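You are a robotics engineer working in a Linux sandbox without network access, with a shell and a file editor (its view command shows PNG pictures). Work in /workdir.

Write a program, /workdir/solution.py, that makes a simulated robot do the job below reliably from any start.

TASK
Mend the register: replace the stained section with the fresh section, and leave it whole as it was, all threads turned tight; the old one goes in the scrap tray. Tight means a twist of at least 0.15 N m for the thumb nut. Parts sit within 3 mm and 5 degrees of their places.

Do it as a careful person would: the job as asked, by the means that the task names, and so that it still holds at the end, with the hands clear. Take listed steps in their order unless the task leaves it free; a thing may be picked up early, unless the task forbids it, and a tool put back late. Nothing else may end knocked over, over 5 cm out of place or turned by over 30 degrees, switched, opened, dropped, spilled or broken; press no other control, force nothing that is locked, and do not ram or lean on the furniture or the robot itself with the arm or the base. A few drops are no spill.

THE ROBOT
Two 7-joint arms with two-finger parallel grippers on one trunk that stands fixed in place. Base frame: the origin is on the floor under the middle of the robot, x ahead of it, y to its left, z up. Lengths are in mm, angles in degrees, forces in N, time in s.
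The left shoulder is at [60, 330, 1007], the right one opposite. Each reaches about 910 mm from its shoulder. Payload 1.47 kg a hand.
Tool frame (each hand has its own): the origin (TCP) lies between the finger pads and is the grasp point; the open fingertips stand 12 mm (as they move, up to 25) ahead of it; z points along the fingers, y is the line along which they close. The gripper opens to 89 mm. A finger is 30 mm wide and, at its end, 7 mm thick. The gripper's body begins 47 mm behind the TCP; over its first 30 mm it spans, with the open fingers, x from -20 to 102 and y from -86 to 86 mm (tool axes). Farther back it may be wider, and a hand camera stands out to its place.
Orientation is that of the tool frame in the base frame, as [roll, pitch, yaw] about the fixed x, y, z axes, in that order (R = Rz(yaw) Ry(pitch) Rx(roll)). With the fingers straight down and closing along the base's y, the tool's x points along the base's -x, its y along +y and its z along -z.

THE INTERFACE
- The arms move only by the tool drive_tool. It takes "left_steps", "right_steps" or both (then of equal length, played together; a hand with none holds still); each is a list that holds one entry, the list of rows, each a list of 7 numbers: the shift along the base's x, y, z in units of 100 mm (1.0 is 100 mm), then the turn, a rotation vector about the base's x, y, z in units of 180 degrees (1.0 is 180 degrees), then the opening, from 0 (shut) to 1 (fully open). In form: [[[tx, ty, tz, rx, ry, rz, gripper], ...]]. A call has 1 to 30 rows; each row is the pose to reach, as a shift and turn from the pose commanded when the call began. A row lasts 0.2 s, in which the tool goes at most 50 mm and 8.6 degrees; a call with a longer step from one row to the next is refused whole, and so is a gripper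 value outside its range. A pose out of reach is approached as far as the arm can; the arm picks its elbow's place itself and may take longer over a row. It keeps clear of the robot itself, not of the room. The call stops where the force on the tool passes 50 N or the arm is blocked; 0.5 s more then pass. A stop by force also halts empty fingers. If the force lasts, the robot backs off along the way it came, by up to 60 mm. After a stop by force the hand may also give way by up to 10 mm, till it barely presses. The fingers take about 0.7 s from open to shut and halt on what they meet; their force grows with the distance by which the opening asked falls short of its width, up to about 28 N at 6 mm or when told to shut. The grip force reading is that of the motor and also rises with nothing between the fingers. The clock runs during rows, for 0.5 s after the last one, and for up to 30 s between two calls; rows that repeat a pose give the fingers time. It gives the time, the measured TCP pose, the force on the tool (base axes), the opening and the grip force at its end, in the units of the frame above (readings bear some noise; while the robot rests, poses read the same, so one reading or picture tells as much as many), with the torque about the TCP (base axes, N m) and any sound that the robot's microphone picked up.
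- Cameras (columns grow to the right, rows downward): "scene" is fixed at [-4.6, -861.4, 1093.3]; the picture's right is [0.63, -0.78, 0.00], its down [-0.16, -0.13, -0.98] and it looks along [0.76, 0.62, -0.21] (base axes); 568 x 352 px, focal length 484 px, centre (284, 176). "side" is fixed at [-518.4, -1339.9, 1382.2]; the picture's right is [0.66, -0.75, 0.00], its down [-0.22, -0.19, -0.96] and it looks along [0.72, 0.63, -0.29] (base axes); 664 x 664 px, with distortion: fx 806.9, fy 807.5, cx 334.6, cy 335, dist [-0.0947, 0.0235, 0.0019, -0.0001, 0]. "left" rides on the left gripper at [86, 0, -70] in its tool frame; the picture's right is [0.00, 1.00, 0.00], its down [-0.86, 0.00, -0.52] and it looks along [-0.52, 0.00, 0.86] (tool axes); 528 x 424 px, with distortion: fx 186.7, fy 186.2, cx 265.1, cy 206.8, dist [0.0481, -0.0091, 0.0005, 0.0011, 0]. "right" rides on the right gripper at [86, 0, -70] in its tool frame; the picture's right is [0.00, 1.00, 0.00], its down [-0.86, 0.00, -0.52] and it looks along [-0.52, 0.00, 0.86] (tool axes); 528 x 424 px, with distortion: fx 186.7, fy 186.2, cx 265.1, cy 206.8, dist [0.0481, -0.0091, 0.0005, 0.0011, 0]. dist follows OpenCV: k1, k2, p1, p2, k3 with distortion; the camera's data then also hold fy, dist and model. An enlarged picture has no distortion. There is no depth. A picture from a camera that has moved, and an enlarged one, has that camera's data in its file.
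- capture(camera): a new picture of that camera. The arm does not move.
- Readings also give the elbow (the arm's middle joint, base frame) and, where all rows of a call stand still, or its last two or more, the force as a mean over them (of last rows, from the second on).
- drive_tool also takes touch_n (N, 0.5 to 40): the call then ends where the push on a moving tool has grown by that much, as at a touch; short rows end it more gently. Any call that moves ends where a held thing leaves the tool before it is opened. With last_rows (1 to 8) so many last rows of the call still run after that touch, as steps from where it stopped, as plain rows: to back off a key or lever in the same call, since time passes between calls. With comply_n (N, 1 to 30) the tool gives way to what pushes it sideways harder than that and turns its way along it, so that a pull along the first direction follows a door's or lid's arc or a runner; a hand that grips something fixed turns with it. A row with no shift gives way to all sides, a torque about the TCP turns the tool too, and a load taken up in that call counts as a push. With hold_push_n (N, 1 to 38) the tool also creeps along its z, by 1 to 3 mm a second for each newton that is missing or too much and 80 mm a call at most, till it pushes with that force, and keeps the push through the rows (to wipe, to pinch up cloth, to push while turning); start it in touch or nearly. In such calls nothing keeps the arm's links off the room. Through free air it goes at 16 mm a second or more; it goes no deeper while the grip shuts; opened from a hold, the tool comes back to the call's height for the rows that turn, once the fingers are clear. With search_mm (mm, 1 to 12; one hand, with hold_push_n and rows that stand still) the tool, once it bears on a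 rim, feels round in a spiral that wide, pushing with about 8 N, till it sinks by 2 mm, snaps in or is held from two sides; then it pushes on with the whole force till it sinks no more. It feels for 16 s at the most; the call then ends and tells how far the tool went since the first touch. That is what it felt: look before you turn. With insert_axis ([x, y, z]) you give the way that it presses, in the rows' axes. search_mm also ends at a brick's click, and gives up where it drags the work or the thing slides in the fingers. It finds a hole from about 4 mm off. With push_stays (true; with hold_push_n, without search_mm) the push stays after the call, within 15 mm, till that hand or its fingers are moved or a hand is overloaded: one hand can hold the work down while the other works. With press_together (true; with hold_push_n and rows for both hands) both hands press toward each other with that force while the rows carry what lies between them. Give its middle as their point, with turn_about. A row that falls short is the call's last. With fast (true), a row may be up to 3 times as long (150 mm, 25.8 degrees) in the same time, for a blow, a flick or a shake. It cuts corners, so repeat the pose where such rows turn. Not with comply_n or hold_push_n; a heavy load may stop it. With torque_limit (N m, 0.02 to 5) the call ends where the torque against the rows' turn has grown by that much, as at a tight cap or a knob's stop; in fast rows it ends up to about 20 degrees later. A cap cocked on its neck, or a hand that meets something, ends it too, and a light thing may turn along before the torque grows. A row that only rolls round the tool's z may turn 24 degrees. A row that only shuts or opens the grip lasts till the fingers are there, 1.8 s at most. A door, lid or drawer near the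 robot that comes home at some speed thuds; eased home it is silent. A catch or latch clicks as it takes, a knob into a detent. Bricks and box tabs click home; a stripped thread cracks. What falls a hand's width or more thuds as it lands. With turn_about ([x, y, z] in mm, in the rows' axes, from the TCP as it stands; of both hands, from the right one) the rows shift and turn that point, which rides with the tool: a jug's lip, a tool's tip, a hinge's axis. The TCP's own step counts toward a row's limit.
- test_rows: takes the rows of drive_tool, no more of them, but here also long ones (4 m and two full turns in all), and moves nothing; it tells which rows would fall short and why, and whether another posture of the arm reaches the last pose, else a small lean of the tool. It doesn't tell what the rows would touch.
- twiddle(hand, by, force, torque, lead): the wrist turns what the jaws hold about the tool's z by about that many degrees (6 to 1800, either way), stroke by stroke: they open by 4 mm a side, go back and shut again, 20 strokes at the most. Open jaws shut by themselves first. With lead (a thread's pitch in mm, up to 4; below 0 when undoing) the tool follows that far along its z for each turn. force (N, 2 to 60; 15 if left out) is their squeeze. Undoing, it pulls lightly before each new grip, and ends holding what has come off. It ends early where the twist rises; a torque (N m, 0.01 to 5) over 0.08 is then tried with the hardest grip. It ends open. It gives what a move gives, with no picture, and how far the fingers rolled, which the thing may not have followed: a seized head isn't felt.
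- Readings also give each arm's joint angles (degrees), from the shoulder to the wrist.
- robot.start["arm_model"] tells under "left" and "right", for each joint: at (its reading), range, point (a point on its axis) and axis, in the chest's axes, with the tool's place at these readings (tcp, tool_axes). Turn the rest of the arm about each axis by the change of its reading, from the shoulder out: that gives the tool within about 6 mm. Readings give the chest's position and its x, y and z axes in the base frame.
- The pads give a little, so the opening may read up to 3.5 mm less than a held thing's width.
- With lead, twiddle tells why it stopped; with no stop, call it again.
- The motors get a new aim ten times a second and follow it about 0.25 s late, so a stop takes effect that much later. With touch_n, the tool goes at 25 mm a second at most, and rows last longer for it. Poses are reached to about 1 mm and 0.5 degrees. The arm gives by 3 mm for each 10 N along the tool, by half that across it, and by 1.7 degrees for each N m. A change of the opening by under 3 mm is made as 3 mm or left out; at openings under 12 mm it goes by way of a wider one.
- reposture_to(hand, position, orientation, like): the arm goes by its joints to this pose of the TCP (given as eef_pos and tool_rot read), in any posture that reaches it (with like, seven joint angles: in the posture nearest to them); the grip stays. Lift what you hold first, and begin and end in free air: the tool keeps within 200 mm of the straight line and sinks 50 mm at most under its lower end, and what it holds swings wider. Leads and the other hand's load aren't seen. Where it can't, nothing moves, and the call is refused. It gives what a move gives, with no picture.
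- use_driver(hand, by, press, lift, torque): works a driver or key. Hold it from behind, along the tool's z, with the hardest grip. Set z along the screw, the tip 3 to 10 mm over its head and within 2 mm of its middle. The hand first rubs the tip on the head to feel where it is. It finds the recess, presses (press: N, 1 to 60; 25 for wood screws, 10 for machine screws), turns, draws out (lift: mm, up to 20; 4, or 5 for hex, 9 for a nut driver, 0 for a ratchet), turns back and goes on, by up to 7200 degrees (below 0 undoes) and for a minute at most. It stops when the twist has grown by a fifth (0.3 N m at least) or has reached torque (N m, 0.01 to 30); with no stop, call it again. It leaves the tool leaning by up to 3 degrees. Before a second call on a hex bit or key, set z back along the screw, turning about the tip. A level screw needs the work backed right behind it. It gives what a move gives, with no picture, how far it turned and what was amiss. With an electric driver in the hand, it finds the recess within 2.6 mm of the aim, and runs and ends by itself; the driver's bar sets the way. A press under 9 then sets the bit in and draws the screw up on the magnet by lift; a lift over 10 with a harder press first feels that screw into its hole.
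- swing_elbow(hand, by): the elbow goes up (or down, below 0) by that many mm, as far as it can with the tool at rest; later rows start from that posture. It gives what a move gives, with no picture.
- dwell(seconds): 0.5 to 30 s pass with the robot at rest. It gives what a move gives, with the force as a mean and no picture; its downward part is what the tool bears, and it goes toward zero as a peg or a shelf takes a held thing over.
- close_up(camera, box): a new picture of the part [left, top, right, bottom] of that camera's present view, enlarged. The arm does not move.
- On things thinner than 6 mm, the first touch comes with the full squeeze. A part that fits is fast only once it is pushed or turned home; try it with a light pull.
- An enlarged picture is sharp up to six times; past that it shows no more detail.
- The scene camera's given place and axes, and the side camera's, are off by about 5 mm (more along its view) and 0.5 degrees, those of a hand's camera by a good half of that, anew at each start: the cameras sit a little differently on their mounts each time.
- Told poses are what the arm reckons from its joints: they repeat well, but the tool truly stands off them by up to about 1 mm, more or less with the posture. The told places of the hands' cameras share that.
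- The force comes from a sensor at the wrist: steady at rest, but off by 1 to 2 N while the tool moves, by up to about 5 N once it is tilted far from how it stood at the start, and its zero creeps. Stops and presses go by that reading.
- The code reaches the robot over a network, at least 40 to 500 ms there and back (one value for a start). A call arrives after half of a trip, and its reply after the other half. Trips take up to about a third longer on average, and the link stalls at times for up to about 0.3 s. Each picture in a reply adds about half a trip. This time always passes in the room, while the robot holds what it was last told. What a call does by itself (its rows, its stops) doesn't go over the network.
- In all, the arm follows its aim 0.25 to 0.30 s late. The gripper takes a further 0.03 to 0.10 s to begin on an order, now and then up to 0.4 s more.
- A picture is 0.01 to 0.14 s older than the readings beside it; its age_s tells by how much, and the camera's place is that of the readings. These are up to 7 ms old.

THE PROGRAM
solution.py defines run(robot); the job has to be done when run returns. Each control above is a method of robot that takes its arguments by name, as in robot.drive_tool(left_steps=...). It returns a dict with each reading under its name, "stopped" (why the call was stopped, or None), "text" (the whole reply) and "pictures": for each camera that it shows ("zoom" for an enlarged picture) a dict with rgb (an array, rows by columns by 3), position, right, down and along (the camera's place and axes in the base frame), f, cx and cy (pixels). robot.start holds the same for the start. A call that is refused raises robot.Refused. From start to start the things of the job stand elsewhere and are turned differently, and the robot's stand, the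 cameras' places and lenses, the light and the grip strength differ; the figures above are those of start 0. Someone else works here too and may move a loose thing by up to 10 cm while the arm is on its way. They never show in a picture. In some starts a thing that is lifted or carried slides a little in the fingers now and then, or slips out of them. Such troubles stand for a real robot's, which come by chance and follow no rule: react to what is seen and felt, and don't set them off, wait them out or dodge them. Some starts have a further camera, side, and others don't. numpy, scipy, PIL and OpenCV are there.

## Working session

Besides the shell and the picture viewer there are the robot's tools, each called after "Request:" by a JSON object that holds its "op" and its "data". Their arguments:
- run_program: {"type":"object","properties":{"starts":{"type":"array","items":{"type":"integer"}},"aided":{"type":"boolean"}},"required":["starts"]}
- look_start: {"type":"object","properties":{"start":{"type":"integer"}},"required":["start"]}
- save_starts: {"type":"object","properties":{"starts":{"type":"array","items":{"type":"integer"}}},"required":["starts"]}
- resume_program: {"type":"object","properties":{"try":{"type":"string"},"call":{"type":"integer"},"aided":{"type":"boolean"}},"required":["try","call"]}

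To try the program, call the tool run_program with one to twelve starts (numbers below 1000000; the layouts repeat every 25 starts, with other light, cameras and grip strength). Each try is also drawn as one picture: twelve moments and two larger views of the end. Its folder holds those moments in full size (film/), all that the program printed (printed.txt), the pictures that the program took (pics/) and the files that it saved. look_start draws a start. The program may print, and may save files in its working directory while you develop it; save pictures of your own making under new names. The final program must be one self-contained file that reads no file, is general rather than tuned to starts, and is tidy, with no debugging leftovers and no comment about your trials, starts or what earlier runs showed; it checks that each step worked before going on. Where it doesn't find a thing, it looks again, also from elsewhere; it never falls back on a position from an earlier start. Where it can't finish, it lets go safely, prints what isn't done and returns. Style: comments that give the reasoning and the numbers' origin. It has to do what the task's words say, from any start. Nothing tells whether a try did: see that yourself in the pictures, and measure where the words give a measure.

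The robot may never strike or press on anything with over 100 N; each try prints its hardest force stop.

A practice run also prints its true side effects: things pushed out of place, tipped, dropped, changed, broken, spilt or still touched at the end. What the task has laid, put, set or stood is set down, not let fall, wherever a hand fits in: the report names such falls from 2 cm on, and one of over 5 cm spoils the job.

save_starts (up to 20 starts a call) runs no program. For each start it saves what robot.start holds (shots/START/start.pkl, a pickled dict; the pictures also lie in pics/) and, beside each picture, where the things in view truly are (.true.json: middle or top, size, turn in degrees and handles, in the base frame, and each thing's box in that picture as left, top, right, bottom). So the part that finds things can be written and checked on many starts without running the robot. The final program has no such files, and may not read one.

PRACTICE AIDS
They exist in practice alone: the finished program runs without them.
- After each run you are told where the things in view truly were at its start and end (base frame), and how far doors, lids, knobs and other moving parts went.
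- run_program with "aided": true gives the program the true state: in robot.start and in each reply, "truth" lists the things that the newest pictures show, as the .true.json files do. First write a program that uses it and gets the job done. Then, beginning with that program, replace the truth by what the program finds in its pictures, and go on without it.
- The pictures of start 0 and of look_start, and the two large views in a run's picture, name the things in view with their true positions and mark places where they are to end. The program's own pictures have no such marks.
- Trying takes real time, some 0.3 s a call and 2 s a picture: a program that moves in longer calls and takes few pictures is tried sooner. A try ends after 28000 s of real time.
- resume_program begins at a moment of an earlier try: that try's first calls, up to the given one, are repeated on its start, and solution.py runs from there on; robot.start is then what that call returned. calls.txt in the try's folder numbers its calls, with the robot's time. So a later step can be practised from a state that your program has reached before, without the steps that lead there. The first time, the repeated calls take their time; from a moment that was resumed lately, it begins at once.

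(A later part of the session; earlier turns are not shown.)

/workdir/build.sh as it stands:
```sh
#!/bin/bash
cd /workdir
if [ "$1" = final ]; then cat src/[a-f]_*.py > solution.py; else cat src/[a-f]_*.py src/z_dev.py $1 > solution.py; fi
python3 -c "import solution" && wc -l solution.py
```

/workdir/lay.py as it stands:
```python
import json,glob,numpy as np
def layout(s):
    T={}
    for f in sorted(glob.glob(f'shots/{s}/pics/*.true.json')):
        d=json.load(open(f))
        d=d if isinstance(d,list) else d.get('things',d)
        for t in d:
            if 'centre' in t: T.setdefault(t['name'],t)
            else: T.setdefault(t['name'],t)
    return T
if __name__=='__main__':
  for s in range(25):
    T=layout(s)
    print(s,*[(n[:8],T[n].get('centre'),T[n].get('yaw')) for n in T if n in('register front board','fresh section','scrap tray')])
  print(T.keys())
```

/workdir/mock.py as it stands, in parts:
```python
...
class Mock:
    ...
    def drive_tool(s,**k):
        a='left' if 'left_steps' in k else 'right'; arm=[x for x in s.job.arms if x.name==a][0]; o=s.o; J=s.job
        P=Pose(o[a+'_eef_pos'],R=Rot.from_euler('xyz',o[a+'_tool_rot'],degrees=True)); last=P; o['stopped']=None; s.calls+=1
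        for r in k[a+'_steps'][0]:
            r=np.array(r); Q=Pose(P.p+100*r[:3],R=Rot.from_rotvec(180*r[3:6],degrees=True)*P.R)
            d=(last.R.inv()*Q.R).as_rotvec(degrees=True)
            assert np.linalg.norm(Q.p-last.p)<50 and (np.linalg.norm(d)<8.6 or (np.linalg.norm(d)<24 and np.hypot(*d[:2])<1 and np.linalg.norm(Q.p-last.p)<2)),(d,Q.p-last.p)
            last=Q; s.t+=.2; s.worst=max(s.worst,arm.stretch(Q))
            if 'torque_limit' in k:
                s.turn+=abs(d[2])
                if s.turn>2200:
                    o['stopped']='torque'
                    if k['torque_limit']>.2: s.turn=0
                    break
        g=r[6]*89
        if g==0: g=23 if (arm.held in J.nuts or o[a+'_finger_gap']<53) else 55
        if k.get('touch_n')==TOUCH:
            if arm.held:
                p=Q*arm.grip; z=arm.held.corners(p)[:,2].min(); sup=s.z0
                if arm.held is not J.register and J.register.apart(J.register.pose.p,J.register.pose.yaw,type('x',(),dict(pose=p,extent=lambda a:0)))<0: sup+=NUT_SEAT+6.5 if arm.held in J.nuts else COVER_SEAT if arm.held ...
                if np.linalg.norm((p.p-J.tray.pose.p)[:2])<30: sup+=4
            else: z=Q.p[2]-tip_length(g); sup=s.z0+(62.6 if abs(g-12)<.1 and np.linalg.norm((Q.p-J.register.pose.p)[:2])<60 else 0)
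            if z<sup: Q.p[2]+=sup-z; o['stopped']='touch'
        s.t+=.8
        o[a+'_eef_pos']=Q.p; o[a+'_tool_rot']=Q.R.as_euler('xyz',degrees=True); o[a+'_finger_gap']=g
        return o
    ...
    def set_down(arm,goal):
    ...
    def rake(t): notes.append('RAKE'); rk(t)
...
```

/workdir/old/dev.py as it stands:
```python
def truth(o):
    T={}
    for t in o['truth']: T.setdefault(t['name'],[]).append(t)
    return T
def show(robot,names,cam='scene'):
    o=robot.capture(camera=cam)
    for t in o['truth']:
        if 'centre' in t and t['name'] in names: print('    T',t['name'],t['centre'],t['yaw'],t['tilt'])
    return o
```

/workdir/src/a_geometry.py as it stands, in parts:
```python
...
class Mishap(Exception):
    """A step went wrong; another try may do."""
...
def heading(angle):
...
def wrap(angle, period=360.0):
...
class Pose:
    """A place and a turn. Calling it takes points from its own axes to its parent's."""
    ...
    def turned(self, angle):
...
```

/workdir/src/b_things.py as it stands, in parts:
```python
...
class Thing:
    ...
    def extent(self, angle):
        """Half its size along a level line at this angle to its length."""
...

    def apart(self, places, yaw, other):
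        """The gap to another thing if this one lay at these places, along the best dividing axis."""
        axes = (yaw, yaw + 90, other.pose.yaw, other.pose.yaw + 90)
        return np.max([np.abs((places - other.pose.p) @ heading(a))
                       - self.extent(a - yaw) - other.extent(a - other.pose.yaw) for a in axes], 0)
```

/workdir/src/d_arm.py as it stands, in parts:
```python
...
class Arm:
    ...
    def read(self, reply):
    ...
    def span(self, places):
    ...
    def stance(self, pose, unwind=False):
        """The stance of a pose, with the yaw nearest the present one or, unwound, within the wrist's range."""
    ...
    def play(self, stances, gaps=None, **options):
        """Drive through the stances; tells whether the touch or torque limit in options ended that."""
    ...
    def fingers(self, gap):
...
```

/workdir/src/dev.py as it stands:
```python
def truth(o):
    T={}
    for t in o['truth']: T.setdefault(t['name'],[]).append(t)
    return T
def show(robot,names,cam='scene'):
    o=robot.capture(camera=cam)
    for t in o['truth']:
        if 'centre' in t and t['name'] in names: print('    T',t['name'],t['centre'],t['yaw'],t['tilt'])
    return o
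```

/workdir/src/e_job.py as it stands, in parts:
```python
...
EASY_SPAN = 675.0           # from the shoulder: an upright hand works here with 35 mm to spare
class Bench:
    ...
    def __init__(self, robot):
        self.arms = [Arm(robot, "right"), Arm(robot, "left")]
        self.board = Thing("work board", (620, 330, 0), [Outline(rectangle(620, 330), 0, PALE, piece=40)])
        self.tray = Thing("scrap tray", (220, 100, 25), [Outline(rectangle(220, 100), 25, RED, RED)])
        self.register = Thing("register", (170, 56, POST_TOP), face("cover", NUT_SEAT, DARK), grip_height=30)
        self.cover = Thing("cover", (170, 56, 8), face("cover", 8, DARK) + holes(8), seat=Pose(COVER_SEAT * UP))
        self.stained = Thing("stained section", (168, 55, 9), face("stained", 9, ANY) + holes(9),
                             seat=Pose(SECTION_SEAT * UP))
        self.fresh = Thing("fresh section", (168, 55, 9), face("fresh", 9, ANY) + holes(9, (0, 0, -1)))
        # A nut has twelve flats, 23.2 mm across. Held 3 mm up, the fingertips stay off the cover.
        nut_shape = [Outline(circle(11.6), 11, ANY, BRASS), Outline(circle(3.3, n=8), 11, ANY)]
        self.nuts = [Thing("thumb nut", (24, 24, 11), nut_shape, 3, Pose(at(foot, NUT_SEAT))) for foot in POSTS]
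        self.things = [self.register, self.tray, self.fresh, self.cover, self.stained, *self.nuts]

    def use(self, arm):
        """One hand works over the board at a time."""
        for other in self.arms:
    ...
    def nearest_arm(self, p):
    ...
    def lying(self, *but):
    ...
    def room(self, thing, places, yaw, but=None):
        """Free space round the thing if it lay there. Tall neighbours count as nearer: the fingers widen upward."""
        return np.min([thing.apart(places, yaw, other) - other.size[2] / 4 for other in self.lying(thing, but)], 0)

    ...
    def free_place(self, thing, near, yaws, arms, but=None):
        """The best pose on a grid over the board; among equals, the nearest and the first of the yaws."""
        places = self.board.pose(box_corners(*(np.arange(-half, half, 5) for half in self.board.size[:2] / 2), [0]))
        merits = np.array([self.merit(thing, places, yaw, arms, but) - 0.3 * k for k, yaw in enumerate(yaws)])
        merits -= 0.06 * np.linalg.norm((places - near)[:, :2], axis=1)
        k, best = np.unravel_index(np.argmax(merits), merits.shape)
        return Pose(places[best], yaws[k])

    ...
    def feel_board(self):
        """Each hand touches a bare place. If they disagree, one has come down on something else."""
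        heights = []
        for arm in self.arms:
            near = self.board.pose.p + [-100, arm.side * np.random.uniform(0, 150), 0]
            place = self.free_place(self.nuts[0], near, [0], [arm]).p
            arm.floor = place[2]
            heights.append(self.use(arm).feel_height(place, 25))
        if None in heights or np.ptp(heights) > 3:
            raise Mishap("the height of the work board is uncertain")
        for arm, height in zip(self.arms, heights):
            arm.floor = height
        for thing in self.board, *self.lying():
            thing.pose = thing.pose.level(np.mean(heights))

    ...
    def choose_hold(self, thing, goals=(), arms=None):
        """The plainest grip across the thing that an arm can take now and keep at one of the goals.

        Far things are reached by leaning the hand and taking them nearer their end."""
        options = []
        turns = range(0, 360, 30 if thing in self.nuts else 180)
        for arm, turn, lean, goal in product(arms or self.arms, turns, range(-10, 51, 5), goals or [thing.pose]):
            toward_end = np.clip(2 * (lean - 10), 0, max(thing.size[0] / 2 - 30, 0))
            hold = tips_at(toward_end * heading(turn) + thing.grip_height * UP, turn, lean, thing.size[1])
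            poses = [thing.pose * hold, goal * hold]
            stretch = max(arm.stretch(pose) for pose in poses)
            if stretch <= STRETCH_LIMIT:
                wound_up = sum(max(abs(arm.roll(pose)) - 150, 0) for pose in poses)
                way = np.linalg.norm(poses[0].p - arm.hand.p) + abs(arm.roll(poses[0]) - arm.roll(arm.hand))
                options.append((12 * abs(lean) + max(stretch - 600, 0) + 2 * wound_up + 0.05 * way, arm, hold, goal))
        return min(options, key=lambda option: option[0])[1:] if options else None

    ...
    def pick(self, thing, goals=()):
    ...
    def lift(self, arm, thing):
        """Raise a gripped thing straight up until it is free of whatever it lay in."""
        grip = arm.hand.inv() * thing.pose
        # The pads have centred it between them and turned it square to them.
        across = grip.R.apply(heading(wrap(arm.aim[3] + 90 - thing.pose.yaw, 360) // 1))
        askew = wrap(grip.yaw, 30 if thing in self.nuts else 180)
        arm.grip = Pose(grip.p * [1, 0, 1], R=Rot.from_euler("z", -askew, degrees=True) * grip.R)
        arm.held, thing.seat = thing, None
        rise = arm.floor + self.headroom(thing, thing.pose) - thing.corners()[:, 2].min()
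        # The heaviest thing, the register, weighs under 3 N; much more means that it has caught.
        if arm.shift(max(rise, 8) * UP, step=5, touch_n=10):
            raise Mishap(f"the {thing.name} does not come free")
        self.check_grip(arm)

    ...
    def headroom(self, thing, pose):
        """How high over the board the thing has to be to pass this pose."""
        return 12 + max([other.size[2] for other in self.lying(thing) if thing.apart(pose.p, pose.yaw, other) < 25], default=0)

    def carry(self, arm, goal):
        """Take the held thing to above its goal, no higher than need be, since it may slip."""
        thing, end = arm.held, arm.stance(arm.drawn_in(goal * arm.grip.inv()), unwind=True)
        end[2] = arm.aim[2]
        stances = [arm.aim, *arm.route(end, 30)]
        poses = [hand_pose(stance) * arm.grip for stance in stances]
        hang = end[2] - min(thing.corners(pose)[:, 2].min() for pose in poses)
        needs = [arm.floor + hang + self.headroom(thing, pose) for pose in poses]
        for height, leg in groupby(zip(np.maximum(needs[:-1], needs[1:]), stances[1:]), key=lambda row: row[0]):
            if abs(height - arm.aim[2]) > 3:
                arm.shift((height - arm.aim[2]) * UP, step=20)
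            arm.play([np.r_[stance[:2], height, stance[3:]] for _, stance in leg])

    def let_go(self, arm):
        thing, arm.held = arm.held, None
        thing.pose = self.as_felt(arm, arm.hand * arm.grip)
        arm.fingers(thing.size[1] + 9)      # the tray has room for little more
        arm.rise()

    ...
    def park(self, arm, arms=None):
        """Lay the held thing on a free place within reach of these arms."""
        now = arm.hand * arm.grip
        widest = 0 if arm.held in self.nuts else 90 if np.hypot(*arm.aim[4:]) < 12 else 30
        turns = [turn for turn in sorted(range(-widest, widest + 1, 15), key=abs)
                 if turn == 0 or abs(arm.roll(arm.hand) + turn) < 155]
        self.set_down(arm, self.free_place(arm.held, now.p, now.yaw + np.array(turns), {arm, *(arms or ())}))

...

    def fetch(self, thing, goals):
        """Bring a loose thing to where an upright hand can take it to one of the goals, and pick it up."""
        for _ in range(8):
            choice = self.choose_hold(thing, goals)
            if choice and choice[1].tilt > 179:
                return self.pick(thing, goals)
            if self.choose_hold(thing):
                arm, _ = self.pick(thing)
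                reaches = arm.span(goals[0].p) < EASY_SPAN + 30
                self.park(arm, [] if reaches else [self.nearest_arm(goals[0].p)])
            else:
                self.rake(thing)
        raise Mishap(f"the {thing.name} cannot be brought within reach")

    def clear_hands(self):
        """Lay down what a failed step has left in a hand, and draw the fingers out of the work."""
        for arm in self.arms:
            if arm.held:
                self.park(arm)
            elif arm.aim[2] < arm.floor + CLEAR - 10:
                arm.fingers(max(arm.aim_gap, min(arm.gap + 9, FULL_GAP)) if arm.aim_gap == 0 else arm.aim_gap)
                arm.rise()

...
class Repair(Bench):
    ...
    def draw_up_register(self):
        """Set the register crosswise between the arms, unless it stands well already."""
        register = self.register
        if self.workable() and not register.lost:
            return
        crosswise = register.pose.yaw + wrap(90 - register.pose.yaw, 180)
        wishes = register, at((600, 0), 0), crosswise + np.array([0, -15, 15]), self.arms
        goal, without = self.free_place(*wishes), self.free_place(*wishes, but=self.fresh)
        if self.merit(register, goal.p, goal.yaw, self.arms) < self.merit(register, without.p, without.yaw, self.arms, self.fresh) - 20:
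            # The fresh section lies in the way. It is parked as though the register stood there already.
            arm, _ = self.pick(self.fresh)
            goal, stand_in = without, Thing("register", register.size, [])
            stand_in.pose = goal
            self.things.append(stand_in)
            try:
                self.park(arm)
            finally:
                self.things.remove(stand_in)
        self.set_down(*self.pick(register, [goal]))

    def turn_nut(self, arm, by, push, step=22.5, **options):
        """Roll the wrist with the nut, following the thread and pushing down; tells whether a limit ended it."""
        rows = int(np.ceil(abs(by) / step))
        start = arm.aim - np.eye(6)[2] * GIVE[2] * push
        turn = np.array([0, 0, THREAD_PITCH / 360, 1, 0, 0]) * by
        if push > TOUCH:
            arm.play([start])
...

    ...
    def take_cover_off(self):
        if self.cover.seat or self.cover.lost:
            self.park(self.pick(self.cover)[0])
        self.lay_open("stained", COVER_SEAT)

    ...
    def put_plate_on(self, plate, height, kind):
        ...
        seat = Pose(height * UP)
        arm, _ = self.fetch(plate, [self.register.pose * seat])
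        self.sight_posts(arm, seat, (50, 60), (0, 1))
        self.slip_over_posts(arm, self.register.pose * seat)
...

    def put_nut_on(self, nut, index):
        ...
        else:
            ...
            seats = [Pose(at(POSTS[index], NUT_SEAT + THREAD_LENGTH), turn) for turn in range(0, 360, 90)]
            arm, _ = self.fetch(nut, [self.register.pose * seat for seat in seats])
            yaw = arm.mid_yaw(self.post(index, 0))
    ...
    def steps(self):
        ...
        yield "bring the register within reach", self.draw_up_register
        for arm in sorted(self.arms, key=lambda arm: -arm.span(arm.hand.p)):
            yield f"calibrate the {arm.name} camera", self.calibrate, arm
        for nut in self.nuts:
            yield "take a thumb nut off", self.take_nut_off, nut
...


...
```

```bash
cd /workdir && rm src/dev.py && python3 - <<'E'
s=open('src/e_job.py').read()
def rep(a,b):
    global s
    assert s.count(a)==1,a
    s=s.replace(a,b)
rep('''            arm.play([np.r_[stance[:2], height, stance[3:]] for _, stance in leg])''','''            arm.play([np.r_[stance[:2], arm.aim[2], stance[3:]] for _, stance in leg])''')
rep('''self.stained, *self.nuts]

''','''self.stained, *self.nuts]
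        self.reserved = {}      # places kept free for things that are yet to be laid there

''')
rep('''        return np.min([thing.apart(places, yaw, other) - other.size[2] / 4 for other in self.lying(thing, but)], 0)''',
'''        taken = [(other, other.pose) for other in self.lying(but)] + list(self.reserved.items())
        return np.min([thing.apart(places, yaw, other, pose) - other.size[2] / 4
                       for other, pose in taken if other is not thing], 0)''')
rep('''thing.apart(pose.p, pose.yaw, other) < 25''','''thing.apart(pose.p, pose.yaw, other, other.pose) < 25''')
rep('''among equals, the nearest and the first of the yaws."""''','''among equals, the nearest and the first of the yaws.
        Gives its merit too."""''')
rep('''        return Pose(places[best], yaws[k])''','''        return Pose(places[best], yaws[k]), merits[k, best]''')
rep('''[0], [arm]).p''','''[0], [arm])[0].p''')
rep('''{arm, *(arms or ())}))''','''{arm, *(arms or ())})[0])''')
rep('''        arm.fingers(thing.size[1] + 9)      # the tray''','''        self.reserved.pop(thing, None)
        arm.fingers(thing.size[1] + 9)      # the tray''')
a=s.index('        goal, without = self.free_place'); b=s.index('        self.set_down(*self.pick(register, [goal]))')
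s=s[:a]+'''        goal, merit = self.free_place(*wishes)
        best, best_merit = self.free_place(*wishes, but=self.fresh)
        if merit < best_merit - 20:         # the fresh section lies on the only good place
            goal = self.reserved[register] = best
            self.park(self.pick(self.fresh)[0])
'''+s[b:]
a=s.index('    def fetch('); b=s.index('    def clear_hands')
s=s[:a]+'''    def fetch(self, thing, goals):
        """Bring a loose thing to where an upright hand can take it to one of the goals."""
        for _ in range(8):
            choice = self.choose_hold(thing, goals)
            if choice and choice[1].tilt > 179:
                return
            if self.choose_hold(thing):
                arm, _ = self.pick(thing)
                reaches = arm.span(goals[0].p) < EASY_SPAN + 30
                self.park(arm, [] if reaches else [self.nearest_arm(goals[0].p)])
            else:
                self.rake(thing)
        raise Mishap(f"the {thing.name} cannot be brought within reach")

'''+s[b:]
rep('''        arm, _ = self.fetch(plate, [self.register.pose * seat])''','''        self.fetch(plate, [self.register.pose * seat])
        arm, _ = self.pick(plate, [self.register.pose * seat])''')
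rep('''            arm, _ = self.fetch(nut, [self.register.pose * seat for seat in seats])''','''            goals = [self.register.pose * seat for seat in seats]
            self.fetch(nut, goals)
            arm, _ = self.pick(nut, goals)''')
rep('''            self.park(self.pick(self.cover)[0])
''','''            place = self.place_for_cover()
            self.set_down(*self.pick(self.cover, [place, place.turned(180)]))
''')
rep('''    def turn_nut(''','''    def place_for_cover(self):
        pose = self.register.pose
        yaws = pose.yaw + np.array(sorted(range(-75, 91, 15), key=abs))
        return max((self.free_place(self.cover, pose.p, yaws, [arm]) for arm in self.arms), key=lambda found: found[1])[0]

    def lay_out(self):
        """Get the fresh section to hand, and keep the nuts from taking the room that the cover needs."""
        self.fetch(self.fresh, [self.register.pose])
        self.reserved[self.cover] = self.place_for_cover()

    def turn_nut(''')
rep('''        for arm in sorted(self.arms, key=lambda arm: -arm.span(arm.hand.p)):
            yield f"calibrate the {arm.name} camera", self.calibrate, arm
''','''        for arm in self.arms:
            yield f"calibrate the {arm.name} camera", self.calibrate, arm
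        yield "bring the fresh section within reach", self.lay_out
''')
rep('''        across = grip.R.apply(heading(wrap(arm.aim[3] + 90 - thing.pose.yaw, 360) // 1))
''','')
rep('max(stretch - 600, 0)','max(stretch - 590, 0)')
open('src/e_job.py','w').write(s)
s=open('src/b_things.py').read()
a=s.index('    def apart(')
s=s[:a]+'''    def apart(self, places, yaw, other, pose):
        """The gap to another thing at a pose if this one lay at these places, along the best dividing axis."""
        return np.max([np.abs((places - pose.p) @ heading(axis)) - self.extent(axis - yaw) - other.extent(axis - pose.yaw)
                       for axis in (yaw, yaw + 90, pose.yaw, pose.yaw + 90)], 0)


'''
open('src/b_things.py','w').write(s)
s=open('mock.py').read()
rep("type('x',(),dict(pose=p,extent=lambda a:0)))","type('x',(),dict(extent=lambda a:0)),p)")
open('mock.py','w').write(s)
E
time python3 mock.py
```

```text
0 t562 n249 w640 r:reg r131 s639 | RAKE | r:fre r40 s671 L25 | l:thu r38 s689 | r:thu r41 s607 | r:cov r42 s525 | r:sta r87 s684 | r:reg r128 s657
1 t497 n217 w635 l:fre r60 s676 L15 | l:thu r39 s526 | r:thu r42 s512 | r:cov r24 s699 | r:sta r61 s575
2 t546 n241 w639 l:reg r41 s646 | RAKE | RAKE | l:thu r20 s699 | r:thu r40 s588 | l:cov r39 s589 | r:sta r57 s702 | l:reg r139 s696
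3 t524 n235 w635 l:reg r56 s633 | l:thu r40 s573 | r:thu r40 s563 | l:cov r27 s695 | r:sta r69 s737 L10 | l:reg r105 s684
4 t519 n233 w633 l:reg r41 s605 | l:thu r34 s640 | l:thu r37 s679 | l:cov r42 s541 | r:sta r61 s641 | l:reg r90 s617
5 t523 n226 w639 RAKE | r:fre r14 s699 L50 | l:thu r20 s692 | r:thu r35 s556 | l:cov r42 s632 | r:sta r41 s648
6 t542 n239 w639 l:reg r21 s648 | RAKE | RAKE | RAKE | l:thu r23 s698 | l:thu r11 s701 | l:cov r19 s597 | r:sta r39 s652 | l:reg r111 s696
7 t531 n244 w627 l:reg r41 s602 | r:fre r41 s672 L5 | r:thu r27 s675 | r:thu r40 s513 | l:cov r40 s674 | r:sta r73 s649 | l:reg r243 s657
8 t504 n226 w635 l:fre r40 s674 L15 | l:thu r42 s604 | r:thu r40 s544 | l:cov r41 s528 | r:sta r73 s715 L5
9 t539 n242 w619 r:reg r40 s630 | l:fre r41 s673 L10 | l:thu r37 s539 | r:thu r42 s545 | r:cov r36 s688 | r:sta r64 s666 | r:reg r56 s659
10 t512 n229 w642 l:reg r78 s634 | l:thu r38 s679 | r:thu r42 s550 | l:cov r39 s544 | r:sta r80 s710 | r:reg r66 s707
11 t534 n240 w634 r:reg r40 s635 | l:fre r43 s674 L5 | l:thu r41 s525 | r:thu r40 s591 | r:cov r38 s693 | r:sta r65 s698 | r:reg r39 s669
12 t502 n221 w637 l:fre r49 s675 L15 | l:thu r40 s540 | r:thu r41 s657 | r:cov r41 s504 | r:sta r72 s679
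13 t543 n245 w636 r:reg r89 s634 | r:fre r40 s675 L45 | l:thu r40 s554 | r:thu r43 s569 | l:cov r41 s675 | r:sta r66 s670 | r:reg r122 s668
14 t541 n248 w635 r:reg r41 s635 | l:fre r40 s674 L10 | l:thu r40 s532 | r:thu r43 s570 | r:cov r40 s677 | r:sta r66 s670 | r:reg r58 s635
15 t536 n241 w640 l:reg r42 s632 | r:fre r31 s697 L10 | l:thu r40 s674 | l:thu r41 s676 | l:cov r42 s555 | r:sta r58 s680 | l:reg r233 s572
16 t538 n242 w633 l:fre r26 s700 | r:reg r39 s634 | l:thu r39 s689 | r:thu r41 s490 | r:cov r40 s645 | r:sta r122 s662 | r:reg r65 s674
17 t521 n232 w638 l:reg r56 s633 | l:thu r41 s668 | r:thu r42 s546 | l:cov r40 s542 | r:sta r69 s715 L5 | l:reg r263 s559
18 t514 n224 w637 r:reg r52 s632 | l:thu r21 s685 | l:thu r22 s697 | l:cov r40 s553 | r:sta r95 s707 | r:reg r54 s707
19 t540 n243 w640 r:reg r62 s630 | l:fre r40 s698 L10 | l:thu r40 s586 | r:thu r41 s672 | r:cov r40 s674 | r:sta r70 s543 | r:reg r51 s661
20 t550 n246 w639 l:reg r82 s632 | r:fre r11 s665 L20 | l:thu r42 s571 | r:thu r40 s532 | l:cov r41 s674 | r:sta r42 s714 L5 | l:reg r257 s624
21 t531 n241 w636 l:reg r39 s577 | RAKE | RAKE | l:thu r40 s589 | l:thu r36 s531 | l:cov r17 s699 | r:sta r43 s621 | l:reg r85 s636
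22 t542 n239 w639 r:reg r104 s639 | r:fre r26 s675 L30 | l:thu r14 s579 | r:thu r40 s533 | l:cov r23 s699 | r:sta r56 s576 | r:reg r63 s671
23 t515 n229 w634 r:reg r41 s590 | l:thu r41 s538 | r:thu r40 s541 | r:cov r38 s675 | r:sta r70 s702 | r:reg r32 s655
24 t548 n248 w640 r:reg r67 s632 | r:fre r40 s672 L30 | l:thu r43 s567 | r:thu r43 s567 | l:cov r40 s673 | r:sta r67 s720 L5 | r:reg r86 s698
real	1m15.448s
user	1m14.589s
sys	0m0.268s
```

View /workdir/view/lay.png

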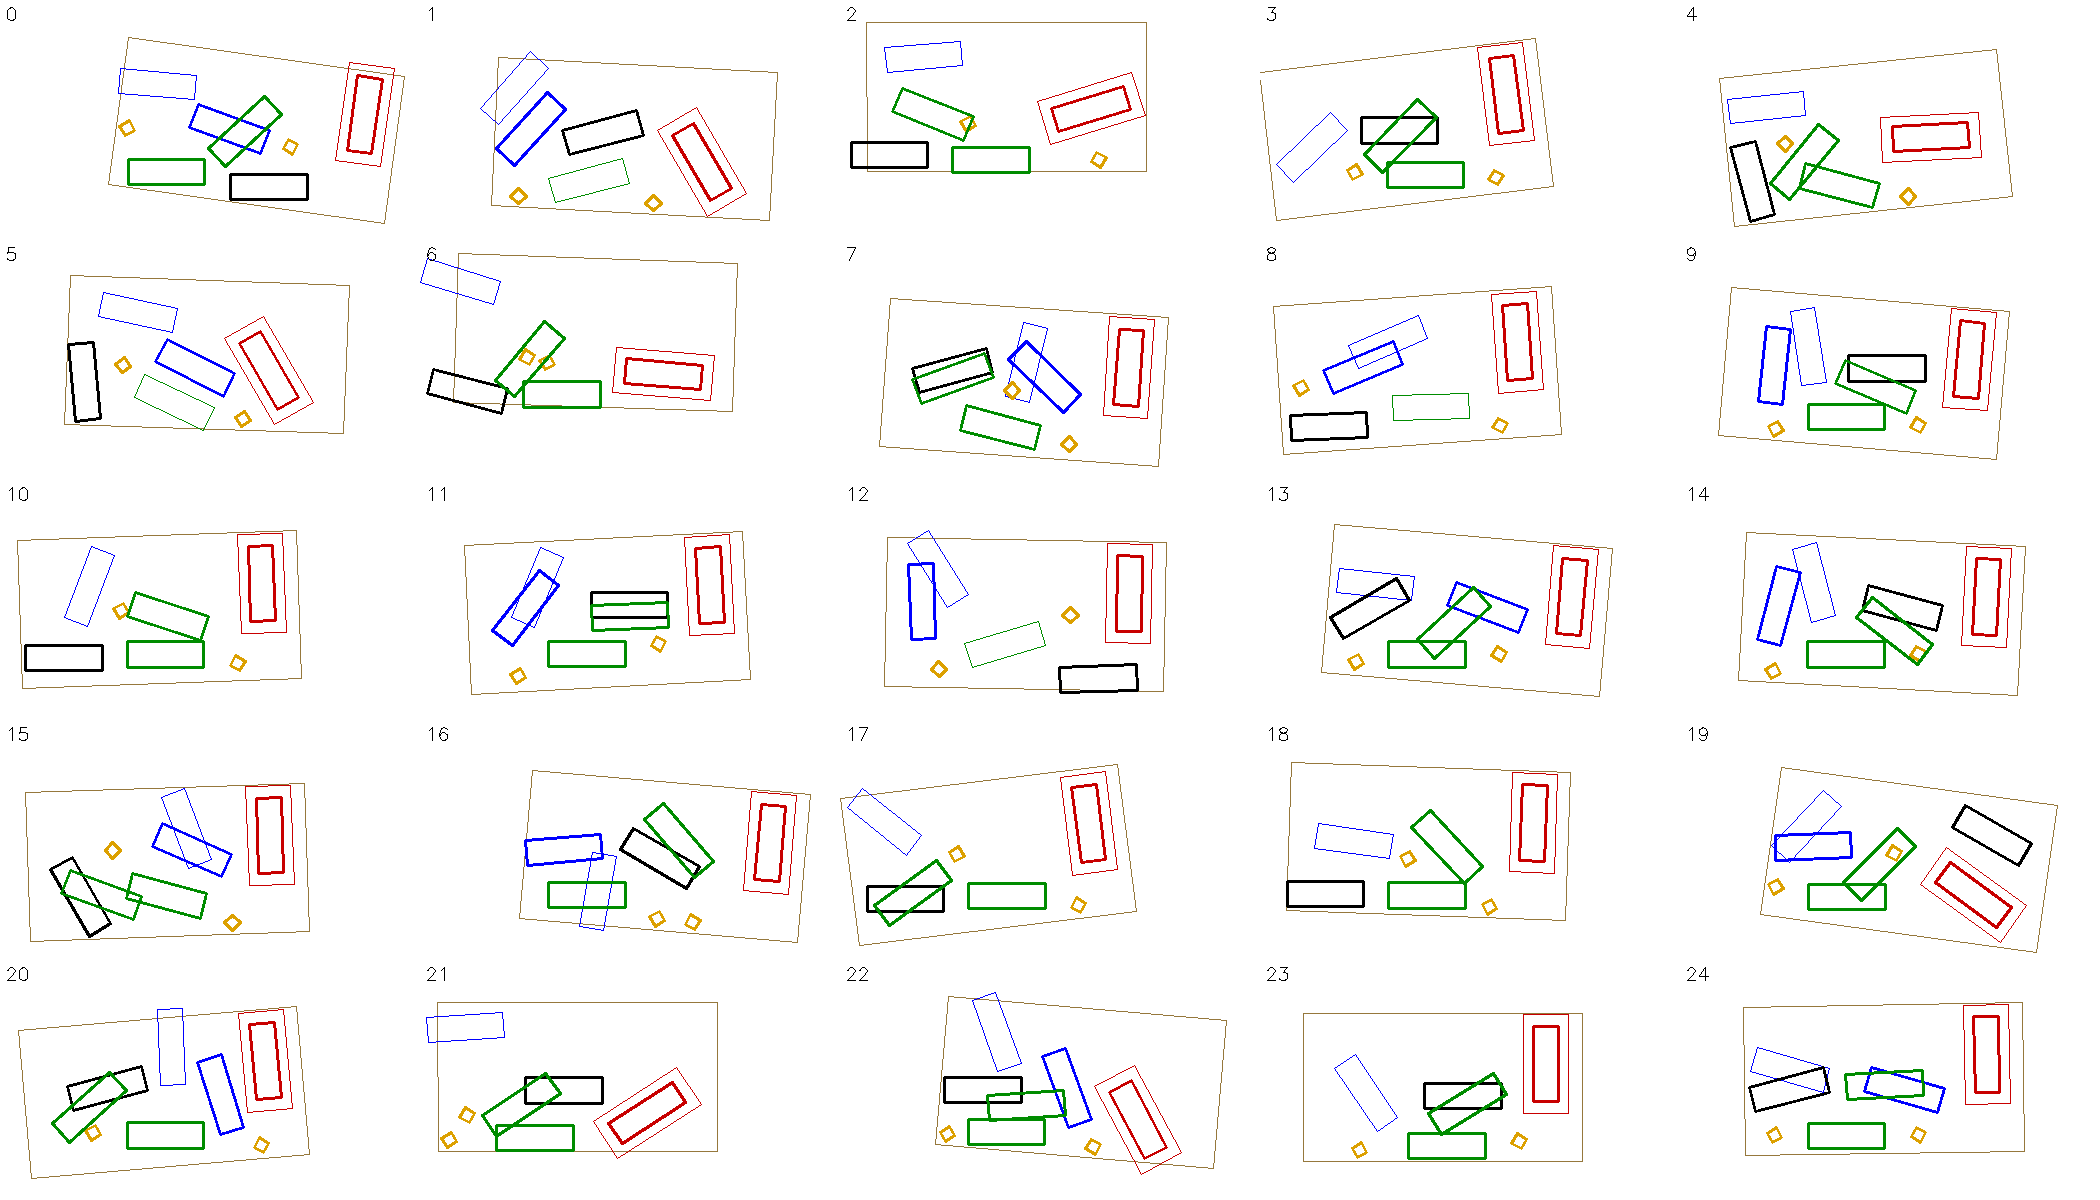

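```bash
cd /workdir && sed -i 's/range(-10, 51, 5)/range(-10, 31, 5)/' src/e_job.py && ./build.sh
```

```text
1311 solution.py
```

Request:
{"op": "run_program", "data": {"starts": [0,9], "aided": true}}

```text
start 0: the program ran to its end; ended at 731 s after 377 calls; force stops 0; side effects: none; picture: runs/010_start0/film.png
truly, at the start (base frame, mm): register back board middle [698.0, -174.0, 778.0], turned -47.0 degrees; blue section middle [699.0, -174.0, 759.0], turned -47.0 degrees; pink section middle [699.0, -174.0, 768.0], turned -47.0 degrees; yellow section middle [699.0, -174.0, 777.0], turned -47.0 degrees; fresh section middle [803.0, 20.0, 751.0], turned 85.0 degrees; register front board middle [698.0, -174.0, 794.0], turned -47.0 degrees; thumb nut middle [672.0, -123.0, 804.0], turned -47.0 degrees; thumb nut middle [748.0, -203.0, 804.0], turned -47.0 degrees; stained section middle [699.0, -174.0, 786.0], turned -47.0 degrees; scrap tray top [735.0, -441.0, 751.0], turned -98.0 degrees
truly, at the end (base frame, mm): register back board middle [623.0, -8.0, 778.0], turned -90.0 degrees; blue section middle [623.0, -8.0, 759.0], turned -90.0 degrees; pink section middle [623.0, -7.0, 768.0], turned -90.0 degrees; yellow section middle [623.0, -7.0, 777.0], turned -90.0 degrees; fresh section middle [602.0, -53.0, 786.0], turned -93.0 degrees; register front board middle [576.0, -328.0, 751.0], turned -103.0 degrees; thumb nut middle [710.0, 84.0, 752.0], turned -169.0 degrees; thumb nut middle [599.0, -163.0, 752.0], turned 177.0 degrees; stained section middle [734.0, -442.0, 755.0], turned 171.0 degrees; scrap tray top [735.0, -441.0, 751.0], turned -98.0 degrees; scrap tray middle [735.0, -441.0, 759.0], turned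 -98.0 degrees; short work board middle [718.0, -206.0, 742.0], turned -98.0 degrees
Trying again: the register is not where it stood.
Trying again: the register is not to be seen.
Trying again: the register is not to be seen.
Trying again: the register is not to be seen.
Trying again: the register is not to be seen.
Trying again: the fresh section does not go over the posts.
Not done: put the fresh section in: the fresh section does not go over the posts
sim 730.8 calls 377 real 887

start 9: the program ran to its end; ended at 516 s after 342 calls; force stops 0; side effects: none; picture: runs/010_start9/film.png
truly, at the start (base frame, mm): register back board middle [663.0, -65.0, 772.0], turned -113.0 degrees; blue section middle [664.0, -66.0, 753.0], turned -113.0 degrees; pink section middle [664.0, -66.0, 762.0], turned -113.0 degrees; yellow section middle [664.0, -66.0, 771.0], turned -113.0 degrees; fresh section middle [753.0, 85.0, 745.0], turned 9.0 degrees; register front board middle [663.0, -65.0, 789.0], turned -113.0 degrees; thumb nut middle [699.0, -21.0, 798.0], turned -113.0 degrees; thumb nut middle [657.0, -122.0, 798.0], turned -113.0 degrees; stained section middle [664.0, -66.0, 780.0], turned -113.0 degrees; scrap tray top [724.0, -273.0, 745.0], turned -95.0 degrees; scrap tray middle [724.0, -273.0, 753.0], turned -95.0 degrees; short work board middle [694.0, -39.0, 736.0], turned -95.0 degrees
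truly, at the end (base frame, mm): register back board middle [597.0, -5.0, 772.0], turned -87.0 degrees; blue section middle [597.0, -6.0, 753.0], turned -87.0 degrees; pink section middle [598.0, -6.0, 762.0], turned -87.0 degrees; yellow section middle [598.0, -6.0, 771.0], turned -87.0 degrees; fresh section middle [591.0, -2.0, 795.0], turned -87.0 degrees; register front board middle [707.0, -99.0, 745.0], turned -103.0 degrees; thumb nut middle [576.0, 194.0, 746.0], turned -175.0 degrees; thumb nut middle [597.0, -161.0, 746.0], turned 176.0 degrees; stained section middle [723.0, -272.0, 749.0], turned 175.0 degrees; scrap tray top [724.0, -272.0, 745.0], turned -95.0 degrees; scrap tray middle [724.0, -272.0, 753.0], turned -95.0 degrees
Trying again: the cover slipped out of the fingers.
Trying again: the register is not where it stood.
Trying again: the fingers met something on their way to the register.
Trying again: the fresh section does not go over the posts.
Trying again: the fresh section does not go over the posts.
Trying again: the fresh section slipped out of the fingers.
Trying again: the fresh section does not go over the posts.
Not done: put the fresh section in: the fresh section does not go over the posts
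sim 516.2 calls 342 real 628
```

```bash
cd /workdir && ls runs/010_start0 && grep -v "^\[[0-9 ]*\]   [lr] " runs/010_start0/log.txt | grep -v STATE | cut -c1-210 | head -150
```

```text
calls.txt
film
film.png
fits.pkl
log.txt
pics
printed.txt
solution.py
[0 0] STEP survey
[3 4]       TRUTH register back board (698.0, -174.0, 778.0) -47.0 0
[3 4]       TRUTH yellow section (699.0, -174.0, 777.0) -47.0 0
[3 4]       TRUTH fresh section (803.0, 20.0, 751.0) 85.0 0
[3 4]       TRUTH register front board (698.0, -174.0, 794.0) -47.0 0
[3 4]       TRUTH thumb nut (672.0, -123.0, 804.0) -47.0 0
[3 4]       TRUTH thumb nut (748.0, -203.0, 804.0) -47.0 0
[3 4]       TRUTH stained section (699.0, -174.0, 786.0) -47.0 0
[3 4]       TRUTH scrap tray (735.0, -441.0, 751.0) -98.0 None
[4 4]     spot survey [3] (722.7 -206.7 747.0 y82.0) q=0.72 0.7s
[4 4]     spot survey [4] (714.8 -205.8 749.9 y81.8) q=0.94 0.7s
[4 4]     spot survey [3] (703.5 -172.9 746.3 y-46.3) q=0.90 0.2s
[4 4]     spot survey [4] (696.5 -175.5 748.5 y-46.5) q=0.95 0.2s
[4 4]     spot survey [3] None q=0.00 0.0s
[4 4]     spot survey [4] (749.2 -440.7 740.8 y159.1) q=0.31 0.1s
[7 10]       TRUTH short work board (718.0, -206.0, 742.0) -98.0 0
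[8 10]     spot survey [7] (748.9 -462.3 733.3 y171.6) q=0.79 0.1s
[8 10]     spot survey [8] None q=0.00 0.0s
[8 10]     spot survey [7] (803.7 15.1 747.7 y85.1) q=0.90 0.2s
[8 10]     spot survey [8] (799.5 20.5 750.8 y84.6) q=0.90 0.2s
[8 10] STEP feel_board
[18 34] STEP draw_up_register
[21 40]       TRUTH scrap tray (735.0, -441.0, 759.0) -98.0 0
[21 40]       TRUTH laundry basket (1059.0, -90.0, 793.0) -97.0 0
[21 40]       TRUTH blue t-shirt (1064.0, -82.0, 780.0) None None
[21 40]       TRUTH register leaflet (997.0, -496.0, 870.0) -95.0 0
[21 40]       TRUTH yellow miniature book (859.0, -76.0, 485.0) -97.0 0
[21 40]     fit look<approach<reach_for<pick [21] (696.5 -175.5 746.2 y-46.5) -> (696.7 -178.7 746.3 y-46.5) q=0.97 
[21 40]     fit look<approach<reach_for<pick [21] (696.7 -178.7 746.3 y133.5) -> (696.8 -178.6 746.3 y133.5) q=0.62 
[30 58] STEP calibrate right
[32 60]       TRUTH register back board (622.0, -3.0, 778.0) -90.0 0
[32 60]       TRUTH yellow section (623.0, -3.0, 777.0) -90.0 0
[32 60]       TRUTH register front board (622.0, -3.0, 794.0) -90.0 0
[32 60]       TRUTH thumb nut (638.0, 52.0, 804.0) -90.0 0
[32 60]       TRUTH thumb nut (639.0, -58.0, 804.0) -90.0 0
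[32 60]       TRUTH stained section (623.0, -3.0, 786.0) -90.0 0
[32 60]       TRUTH scrap tray (735.0, -441.0, 751.0) -98.0 None
[32 60]     fit look<approach<calibrate [32] (622.7 -5.9 746.2 y-89.6) -> (618.4 -5.0 746.3 y-89.7) q=0.95 
[32 60]     fit look<approach<calibrate [32] (618.4 -5.0 746.3 y90.3) -> (618.6 -4.9 746.3 y90.4) q=0.60 
[40 72]     fit calibrate [34] (618.4 -5.0 746.3 y-89.7) -> (621.3 -6.9 746.3 y-89.7) q=0.82 
[40 72]     fit calibrate [36] (618.4 -5.0 746.3 y-89.7) -> (618.3 -1.6 746.3 y-89.7) q=0.98 
[40 72]     fit calibrate [38] (618.4 -5.0 746.3 y-89.7) -> (623.7 1.2 746.3 y-89.6) q=0.98 
[40 72]     fit calibrate [40] (618.4 -5.0 746.3 y-89.7) -> (626.7 -3.9 746.3 y-89.6) q=0.82 
[40 72]     fit calibrate [34, 36, 38, 40] (622.5 -2.8 746.3 y-89.7) -> (622.4 -2.9 746.3 y-89.5) q=0.89 [ 3.82 -2.32 -0.62 -0.31  0.09 -0.11]
[40 72]     fit calibrate [34, 36, 38, 40] (622.4 -2.9 746.3 y-89.5) -> (622.4 -2.9 746.3 y-89.5) q=0.90 [ 3.81 -2.32 -0.62 -0.31  0.09 -0.11]
[40 72] STEP calibrate left
[43 79]       TRUTH scrap tray (735.0, -441.0, 759.0) -98.0 0
[43 79]     fit look<approach<calibrate [43] (622.4 -2.9 746.9 y-89.5) -> (620.6 -5.7 746.9 y-89.7) q=0.79 
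[43 79]     fit look<approach<calibrate [43] (620.6 -5.7 746.9 y90.3) -> (620.9 -5.7 746.9 y90.5) q=0.50 
[45 82]       TRUTH scrap tray (735.0, -441.0, 751.0) -98.0 None
[45 82]       TRUTH scrap tray (735.0, -441.0, 759.0) -98.0 0
[47 84]       TRUTH scrap tray (735.0, -441.0, 751.0) -98.0 None
[47 84]       TRUTH scrap tray (735.0, -441.0, 759.0) -98.0 0
[49 87]       TRUTH scrap tray (735.0, -441.0, 751.0) -98.0 None
[49 87]       TRUTH scrap tray (735.0, -441.0, 759.0) -98.0 0
[51 89]       TRUTH scrap tray (735.0, -441.0, 751.0) -98.0 None
[51 89]       TRUTH scrap tray (735.0, -441.0, 759.0) -98.0 0
[51 89]     fit calibrate [45] (620.6 -5.7 746.9 y-89.7) -> (620.5 -3.9 746.9 y-89.6) q=0.52 
[51 89]     fit calibrate [47] (620.6 -5.7 746.9 y-89.7) -> (621.3 -6.0 746.9 y-89.7) q=0.83 
[51 89]     fit calibrate [49] (620.6 -5.7 746.9 y-89.7) -> (623.6 -2.9 746.9 y-89.6) q=0.70 
[51 89]     fit calibrate [51] (620.6 -5.7 746.9 y-89.7) -> (622.3 -2.8 746.9 y-89.6) q=0.65 
[51 89]     fit calibrate [45, 47, 49, 51] (621.9 -3.9 746.9 y-89.6) -> (622.0 -3.4 746.9 y-89.6) q=0.85 [-0.38 -0.51  3.93 -0.24 -0.27 -0.1 ]
[51 89]     fit calibrate [45, 47, 49, 51] (622.0 -3.4 746.9 y-89.6) -> (622.0 -3.4 746.9 y-89.6) q=0.85 [-0.4  -0.53  3.93 -0.24 -0.27 -0.1 ]
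[51 89] STEP lay_out
[53 93]       TRUTH scrap tray (735.0, -441.0, 751.0) -98.0 None
[53 93]       TRUTH red miniature book (866.0, -16.0, 485.0) -97.0 0
[53 93]       TRUTH green miniature book (874.0, 43.0, 485.0) -97.0 0
[53 93]     fit look<approach<rake<fetch [53] (799.5 20.5 746.9 y84.6) -> (803.1 18.4 746.9 y85.0) q=1.00 
[53 93]     fit look<approach<rake<fetch [53] (803.1 18.4 746.9 y-95.0) -> (802.1 18.6 746.9 y-95.0) q=0.79 
[63 114]       TRUTH fresh section (753.0, 17.0, 751.0) 85.0 0
[63 114]       TRUTH scrap tray (735.0, -441.0, 759.0) -98.0 0
[63 114]     fit look<approach<reach_for<pick [63] (748.4 13.3 746.2 y85.0) -> (753.4 16.4 746.3 y84.8) q=1.00 
[63 114]     fit look<approach<reach_for<pick [63] (753.4 16.4 746.3 y-95.2) -> (752.4 16.5 746.3 y-95.2) q=0.77 
[69 123]       TRUTH fresh section (753.0, 17.0, 763.0) 85.0 0
[69 123]       TRUTH scrap tray (735.0, -441.0, 751.0) -98.0 None
[69 123]     fit check_grip<lift<pick<fetch [69] (753.5 16.0 758.9 y85.0 t0.1) -> (754.0 16.8 758.7 y85.4 t0.3) q=1.00 
[69 123]     fit check_grip<lift<pick<fetch [69] (754.0 16.8 758.7 y85.4 t0.3) -> (754.0 16.8 758.7 y85.4 t0.4) q=1.00 
[71 126]       TRUTH fresh section (706.0, -154.0, 764.0) 55.0 1
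[71 126]       TRUTH scrap tray (735.0, -441.0, 759.0) -98.0 0
[71 126]       TRUTH brass knob (825.0, -273.0, 465.0) -7.0 0
[71 126]       TRUTH blue miniature book (825.0, -354.0, 485.0) -97.0 0
[71 126]     fit check_grip<set_down<park<fetch [71] (707.0 -155.0 758.6 y55.2 t0.4) -> (707.0 -154.5 758.9 y55.2 t0.4) q=1.00 
[71 126]     fit check_grip<set_down<park<fetch [71] (707.0 -154.5 758.9 y55.2 t0.4) -> (707.0 -154.5 758.9 y55.2 t0.4) q=1.00 
[75 132] STEP take_nut_off thumb nut
[78 138]       TRUTH fresh section (707.0, -155.0, 751.0) 55.0 0
[78 138]       TRUTH scrap tray (735.0, -441.0, 751.0) -98.0 None
[78 138]       TRUTH scrap tray (735.0, -441.0, 759.0) -98.0 0
[78 138]     fit look<approach<reach_for<take_nut_off [78] (622.0 -3.4 746.9 y-89.6) -> (622.0 -3.6 746.8 y-89.5) q=1.00 
[78 138]     fit look<approach<reach_for<take_nut_off [78] (622.0 -3.6 746.8 y90.5) -> (622.4 -3.6 746.8 y90.4) q=0.72 
[104 222]       TRUTH register back board (623.0, -3.0, 778.0) -88.0 0
[104 222]       TRUTH yellow section (624.0, -3.0, 777.0) -88.0 0
[104 222]       TRUTH register front board (624.0, -3.0, 794.0) -88.0 0
[104 222]       TRUTH thumb nut (638.0, 52.0, 826.0) -171.0 0
[104 222]       TRUTH thumb nut (642.0, -57.0, 804.0) -88.0 0
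[104 222]       TRUTH stained section (624.0, -3.0, 786.0) -88.0 0
[104 222]       TRUTH scrap tray (735.0, -441.0, 751.0) -98.0 None
[104 222]       TRUTH scrap tray (735.0, -441.0, 759.0) -98.0 0
[104 222]       TRUTH blue miniature book (881.0, 103.0, 485.0) -97.0 0
[104 222]     fit check_grip<lift<take_nut_off [104] (637.5 51.6 820.8 y-59.5 t0.1) -> (637.8 51.2 820.8 y-60.4 t0.1) q=1.00 
[104 222]     fit check_grip<lift<take_nut_off [104] (637.8 51.2 820.8 y-60.4 t0.1) -> (637.8 51.2 820.9 y-61.4 t0.1) q=1.00 
[106 224]       TRUTH thumb nut (711.0, 83.0, 827.0) -171.0 0
[106 224]       TRUTH scrap tray (735.0, -441.0, 751.0) -98.0 None
[106 224]     fit check_grip<set_down<park<take_nut_off [106] (710.8 82.2 821.3 y-61.4 t0.1) -> (711.4 82.0 821.3 y-62.6 t0.1) q=1.00 
[106 224]     fit check_grip<set_down<park<take_nut_off [106] (711.4 82.0 821.3 y-62.6 t0.1) -> (711.4 82.0 821.3 y-63.7 t0.1) q=1.00 
[110 235] STEP take_nut_off thumb nut
[113 242]       TRUTH thumb nut (710.0, 84.0, 752.0) -169.0 0
[113 242]       TRUTH scrap tray (735.0, -441.0, 759.0) -98.0 0
[113 242]     fit look<approach<reach_for<take_nut_off [113] (622.0 -3.6 746.2 y-89.5) -> (623.1 -3.4 746.2 y-87.8) q=0.93 
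[113 242]     fit look<approach<reach_for<take_nut_off [113] (623.1 -3.4 746.2 y92.2) -> (623.4 -3.4 746.2 y92.2) q=0.65 
[158 367]       TRUTH register back board (622.0, -3.0, 778.0) -87.0 0
[158 367]       TRUTH yellow section (622.0, -3.0, 777.0) -87.0 0
[158 367]       TRUTH register front board (622.0, -3.0, 795.0) -87.0 0
[158 367]       TRUTH thumb nut (641.0, -57.0, 826.0) 175.0 0
[158 367]       TRUTH stained section (622.0, -3.0, 786.0) -87.0 0
[158 367]       TRUTH scrap tray (735.0, -441.0, 751.0) -98.0 None
[158 367]       TRUTH scrap tray (735.0, -441.0, 759.0) -98.0 0
[158 367]     fit check_grip<lift<take_nut_off [158] (641.0 -56.6 820.9 y-27.7 t0.1) -> (640.9 -56.2 820.9 y-28.5 t0.1) q=1.00 
[158 367]     fit check_grip<lift<take_nut_off [158] (640.9 -56.2 820.9 y-28.5 t0.1) -> (640.9 -56.2 820.9 y-29.3 t0.1) q=1.00 
[162 373]       TRUTH thumb nut (599.0, -163.0, 765.0) 175.0 0
[162 373]       TRUTH scrap tray (735.0, -441.0, 751.0) -98.0 None
[162 373]       TRUTH scrap tray (735.0, -441.0, 759.0) -98.0 0
[162 373]       TRUTH blue miniature book (825.0, -354.0, 485.0) -97.0 0
[162 373]     fit check_grip<set_down<park<take_nut_off [162] (598.7 -162.7 759.3 y-29.2 t0.1) -> (599.1 -163.0 759.3 y-30.0 t0.1) q=1.00 
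[162 373]     fit check_grip<set_down<park<take_nut_off [162] (599.1 -163.0 759.3 y-30.0 t0.1) -> (599.1 -163.0 759.3 y-30.9 t0.1) q=1.00 
[167 381] STEP take_cover_off
[169 383]       TRUTH thumb nut (599.0, -163.0, 752.0) 177.0 0
[169 383]       TRUTH scrap tray (735.0, -441.0, 751.0) -98.0 None
[169 383]     fit look<approach<reach_for<pick [169] (623.1 -3.4 746.2 y-87.8) -> (621.8 -3.6 746.3 y-86.8) q=0.98 
[169 383]     fit look<approach<reach_for<pick [169] (621.8 -3.6 746.3 y93.2) -> (622.0 -3.6 746.3 y93.2) q=0.64 
[176 393]       TRUTH yellow section (623.0, -3.0, 777.0) -87.0 0
[176 393]       TRUTH register front board (622.0, -3.0, 825.0) -87.0 0
[176 393]       TRUTH thumb nut (710.0, 84.0, 752.0) -169.0 0
[176 393]       TRUTH stained section (623.0, -3.0, 786.0) -87.0 0
[176 393]     fit check_grip<lift<pick<take_cover_off [176] (621.8 -4.0 820.8 y-86.4) -> (621.9 -3.5 821.4 y-86.7 t0.5) q=1.00 
[176 393]     fit check_grip<lift<pick<take_cover_off [176] (621.9 -3.5 821.4 y-86.7 t0.5) -> (621.9 -3.5 821.4 y-86.7 t0.7) q=1.00 
[181 400]       TRUTH register front board (576.0, -328.0, 774.0) -103.0 1
[181 400]       TRUTH scrap tray (735.0, -441.0, 759.0) -98.0 0
[181 400]       TRUTH red miniature book (810.0, -473.0, 485.0) -97.0 0
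[181 400]       TRUTH yellow miniature book (803.0, -532.0, 485.0) -97.0 0
[181 400]     fit check_grip<set_down<take_cover_off [181] (575.6 -327.7 770.0 y-102.6 t0.3) -> (575.7 -327.9 769.8 y-102.7 t0.2) q=1.00 
[181 400]     fit check_grip<set_down<take_cover_off [181] (575.7 -327.9 769.8 y-102.7 t0.2) -> (575.7 -327.9 769.7 y-102.7 t0.2) q=1.00 
[185 407] STEP scrap_stained
[187 410]       TRUTH register front board (576.0, -328.0, 751.0) -103.0 0
[187 410]       TRUTH scrap tray (735.0, -441.0, 751.0) -98.0 None
[187 410]       TRUTH scrap tray (735.0, -441.0, 759.0) -98.0 0
[187 410]     fit look<approach<scrap_stained [187] (748.9 -462.3 746.2 y171.6) -> (754.5 -453.5 746.2 y164.9) q=0.22 
[187 410]     fit look<approach<scrap_stained [187] (754.5 -453.5 746.2 y-15.1) -> (754.5 -454.1 746.2 y-15.5) q=0.17 
[188 410]       TRUTH scrap tray (735.0, -441.0, 751.0) -98.0 None
[188 410]       TRUTH scrap tray (735.0, -441.0, 759.0) -98.0 0
[188 410]     spot look<approach<scrap_stained [188] (734.0 -441.2 746.2 y171.6) q=0.89 0.1s
```

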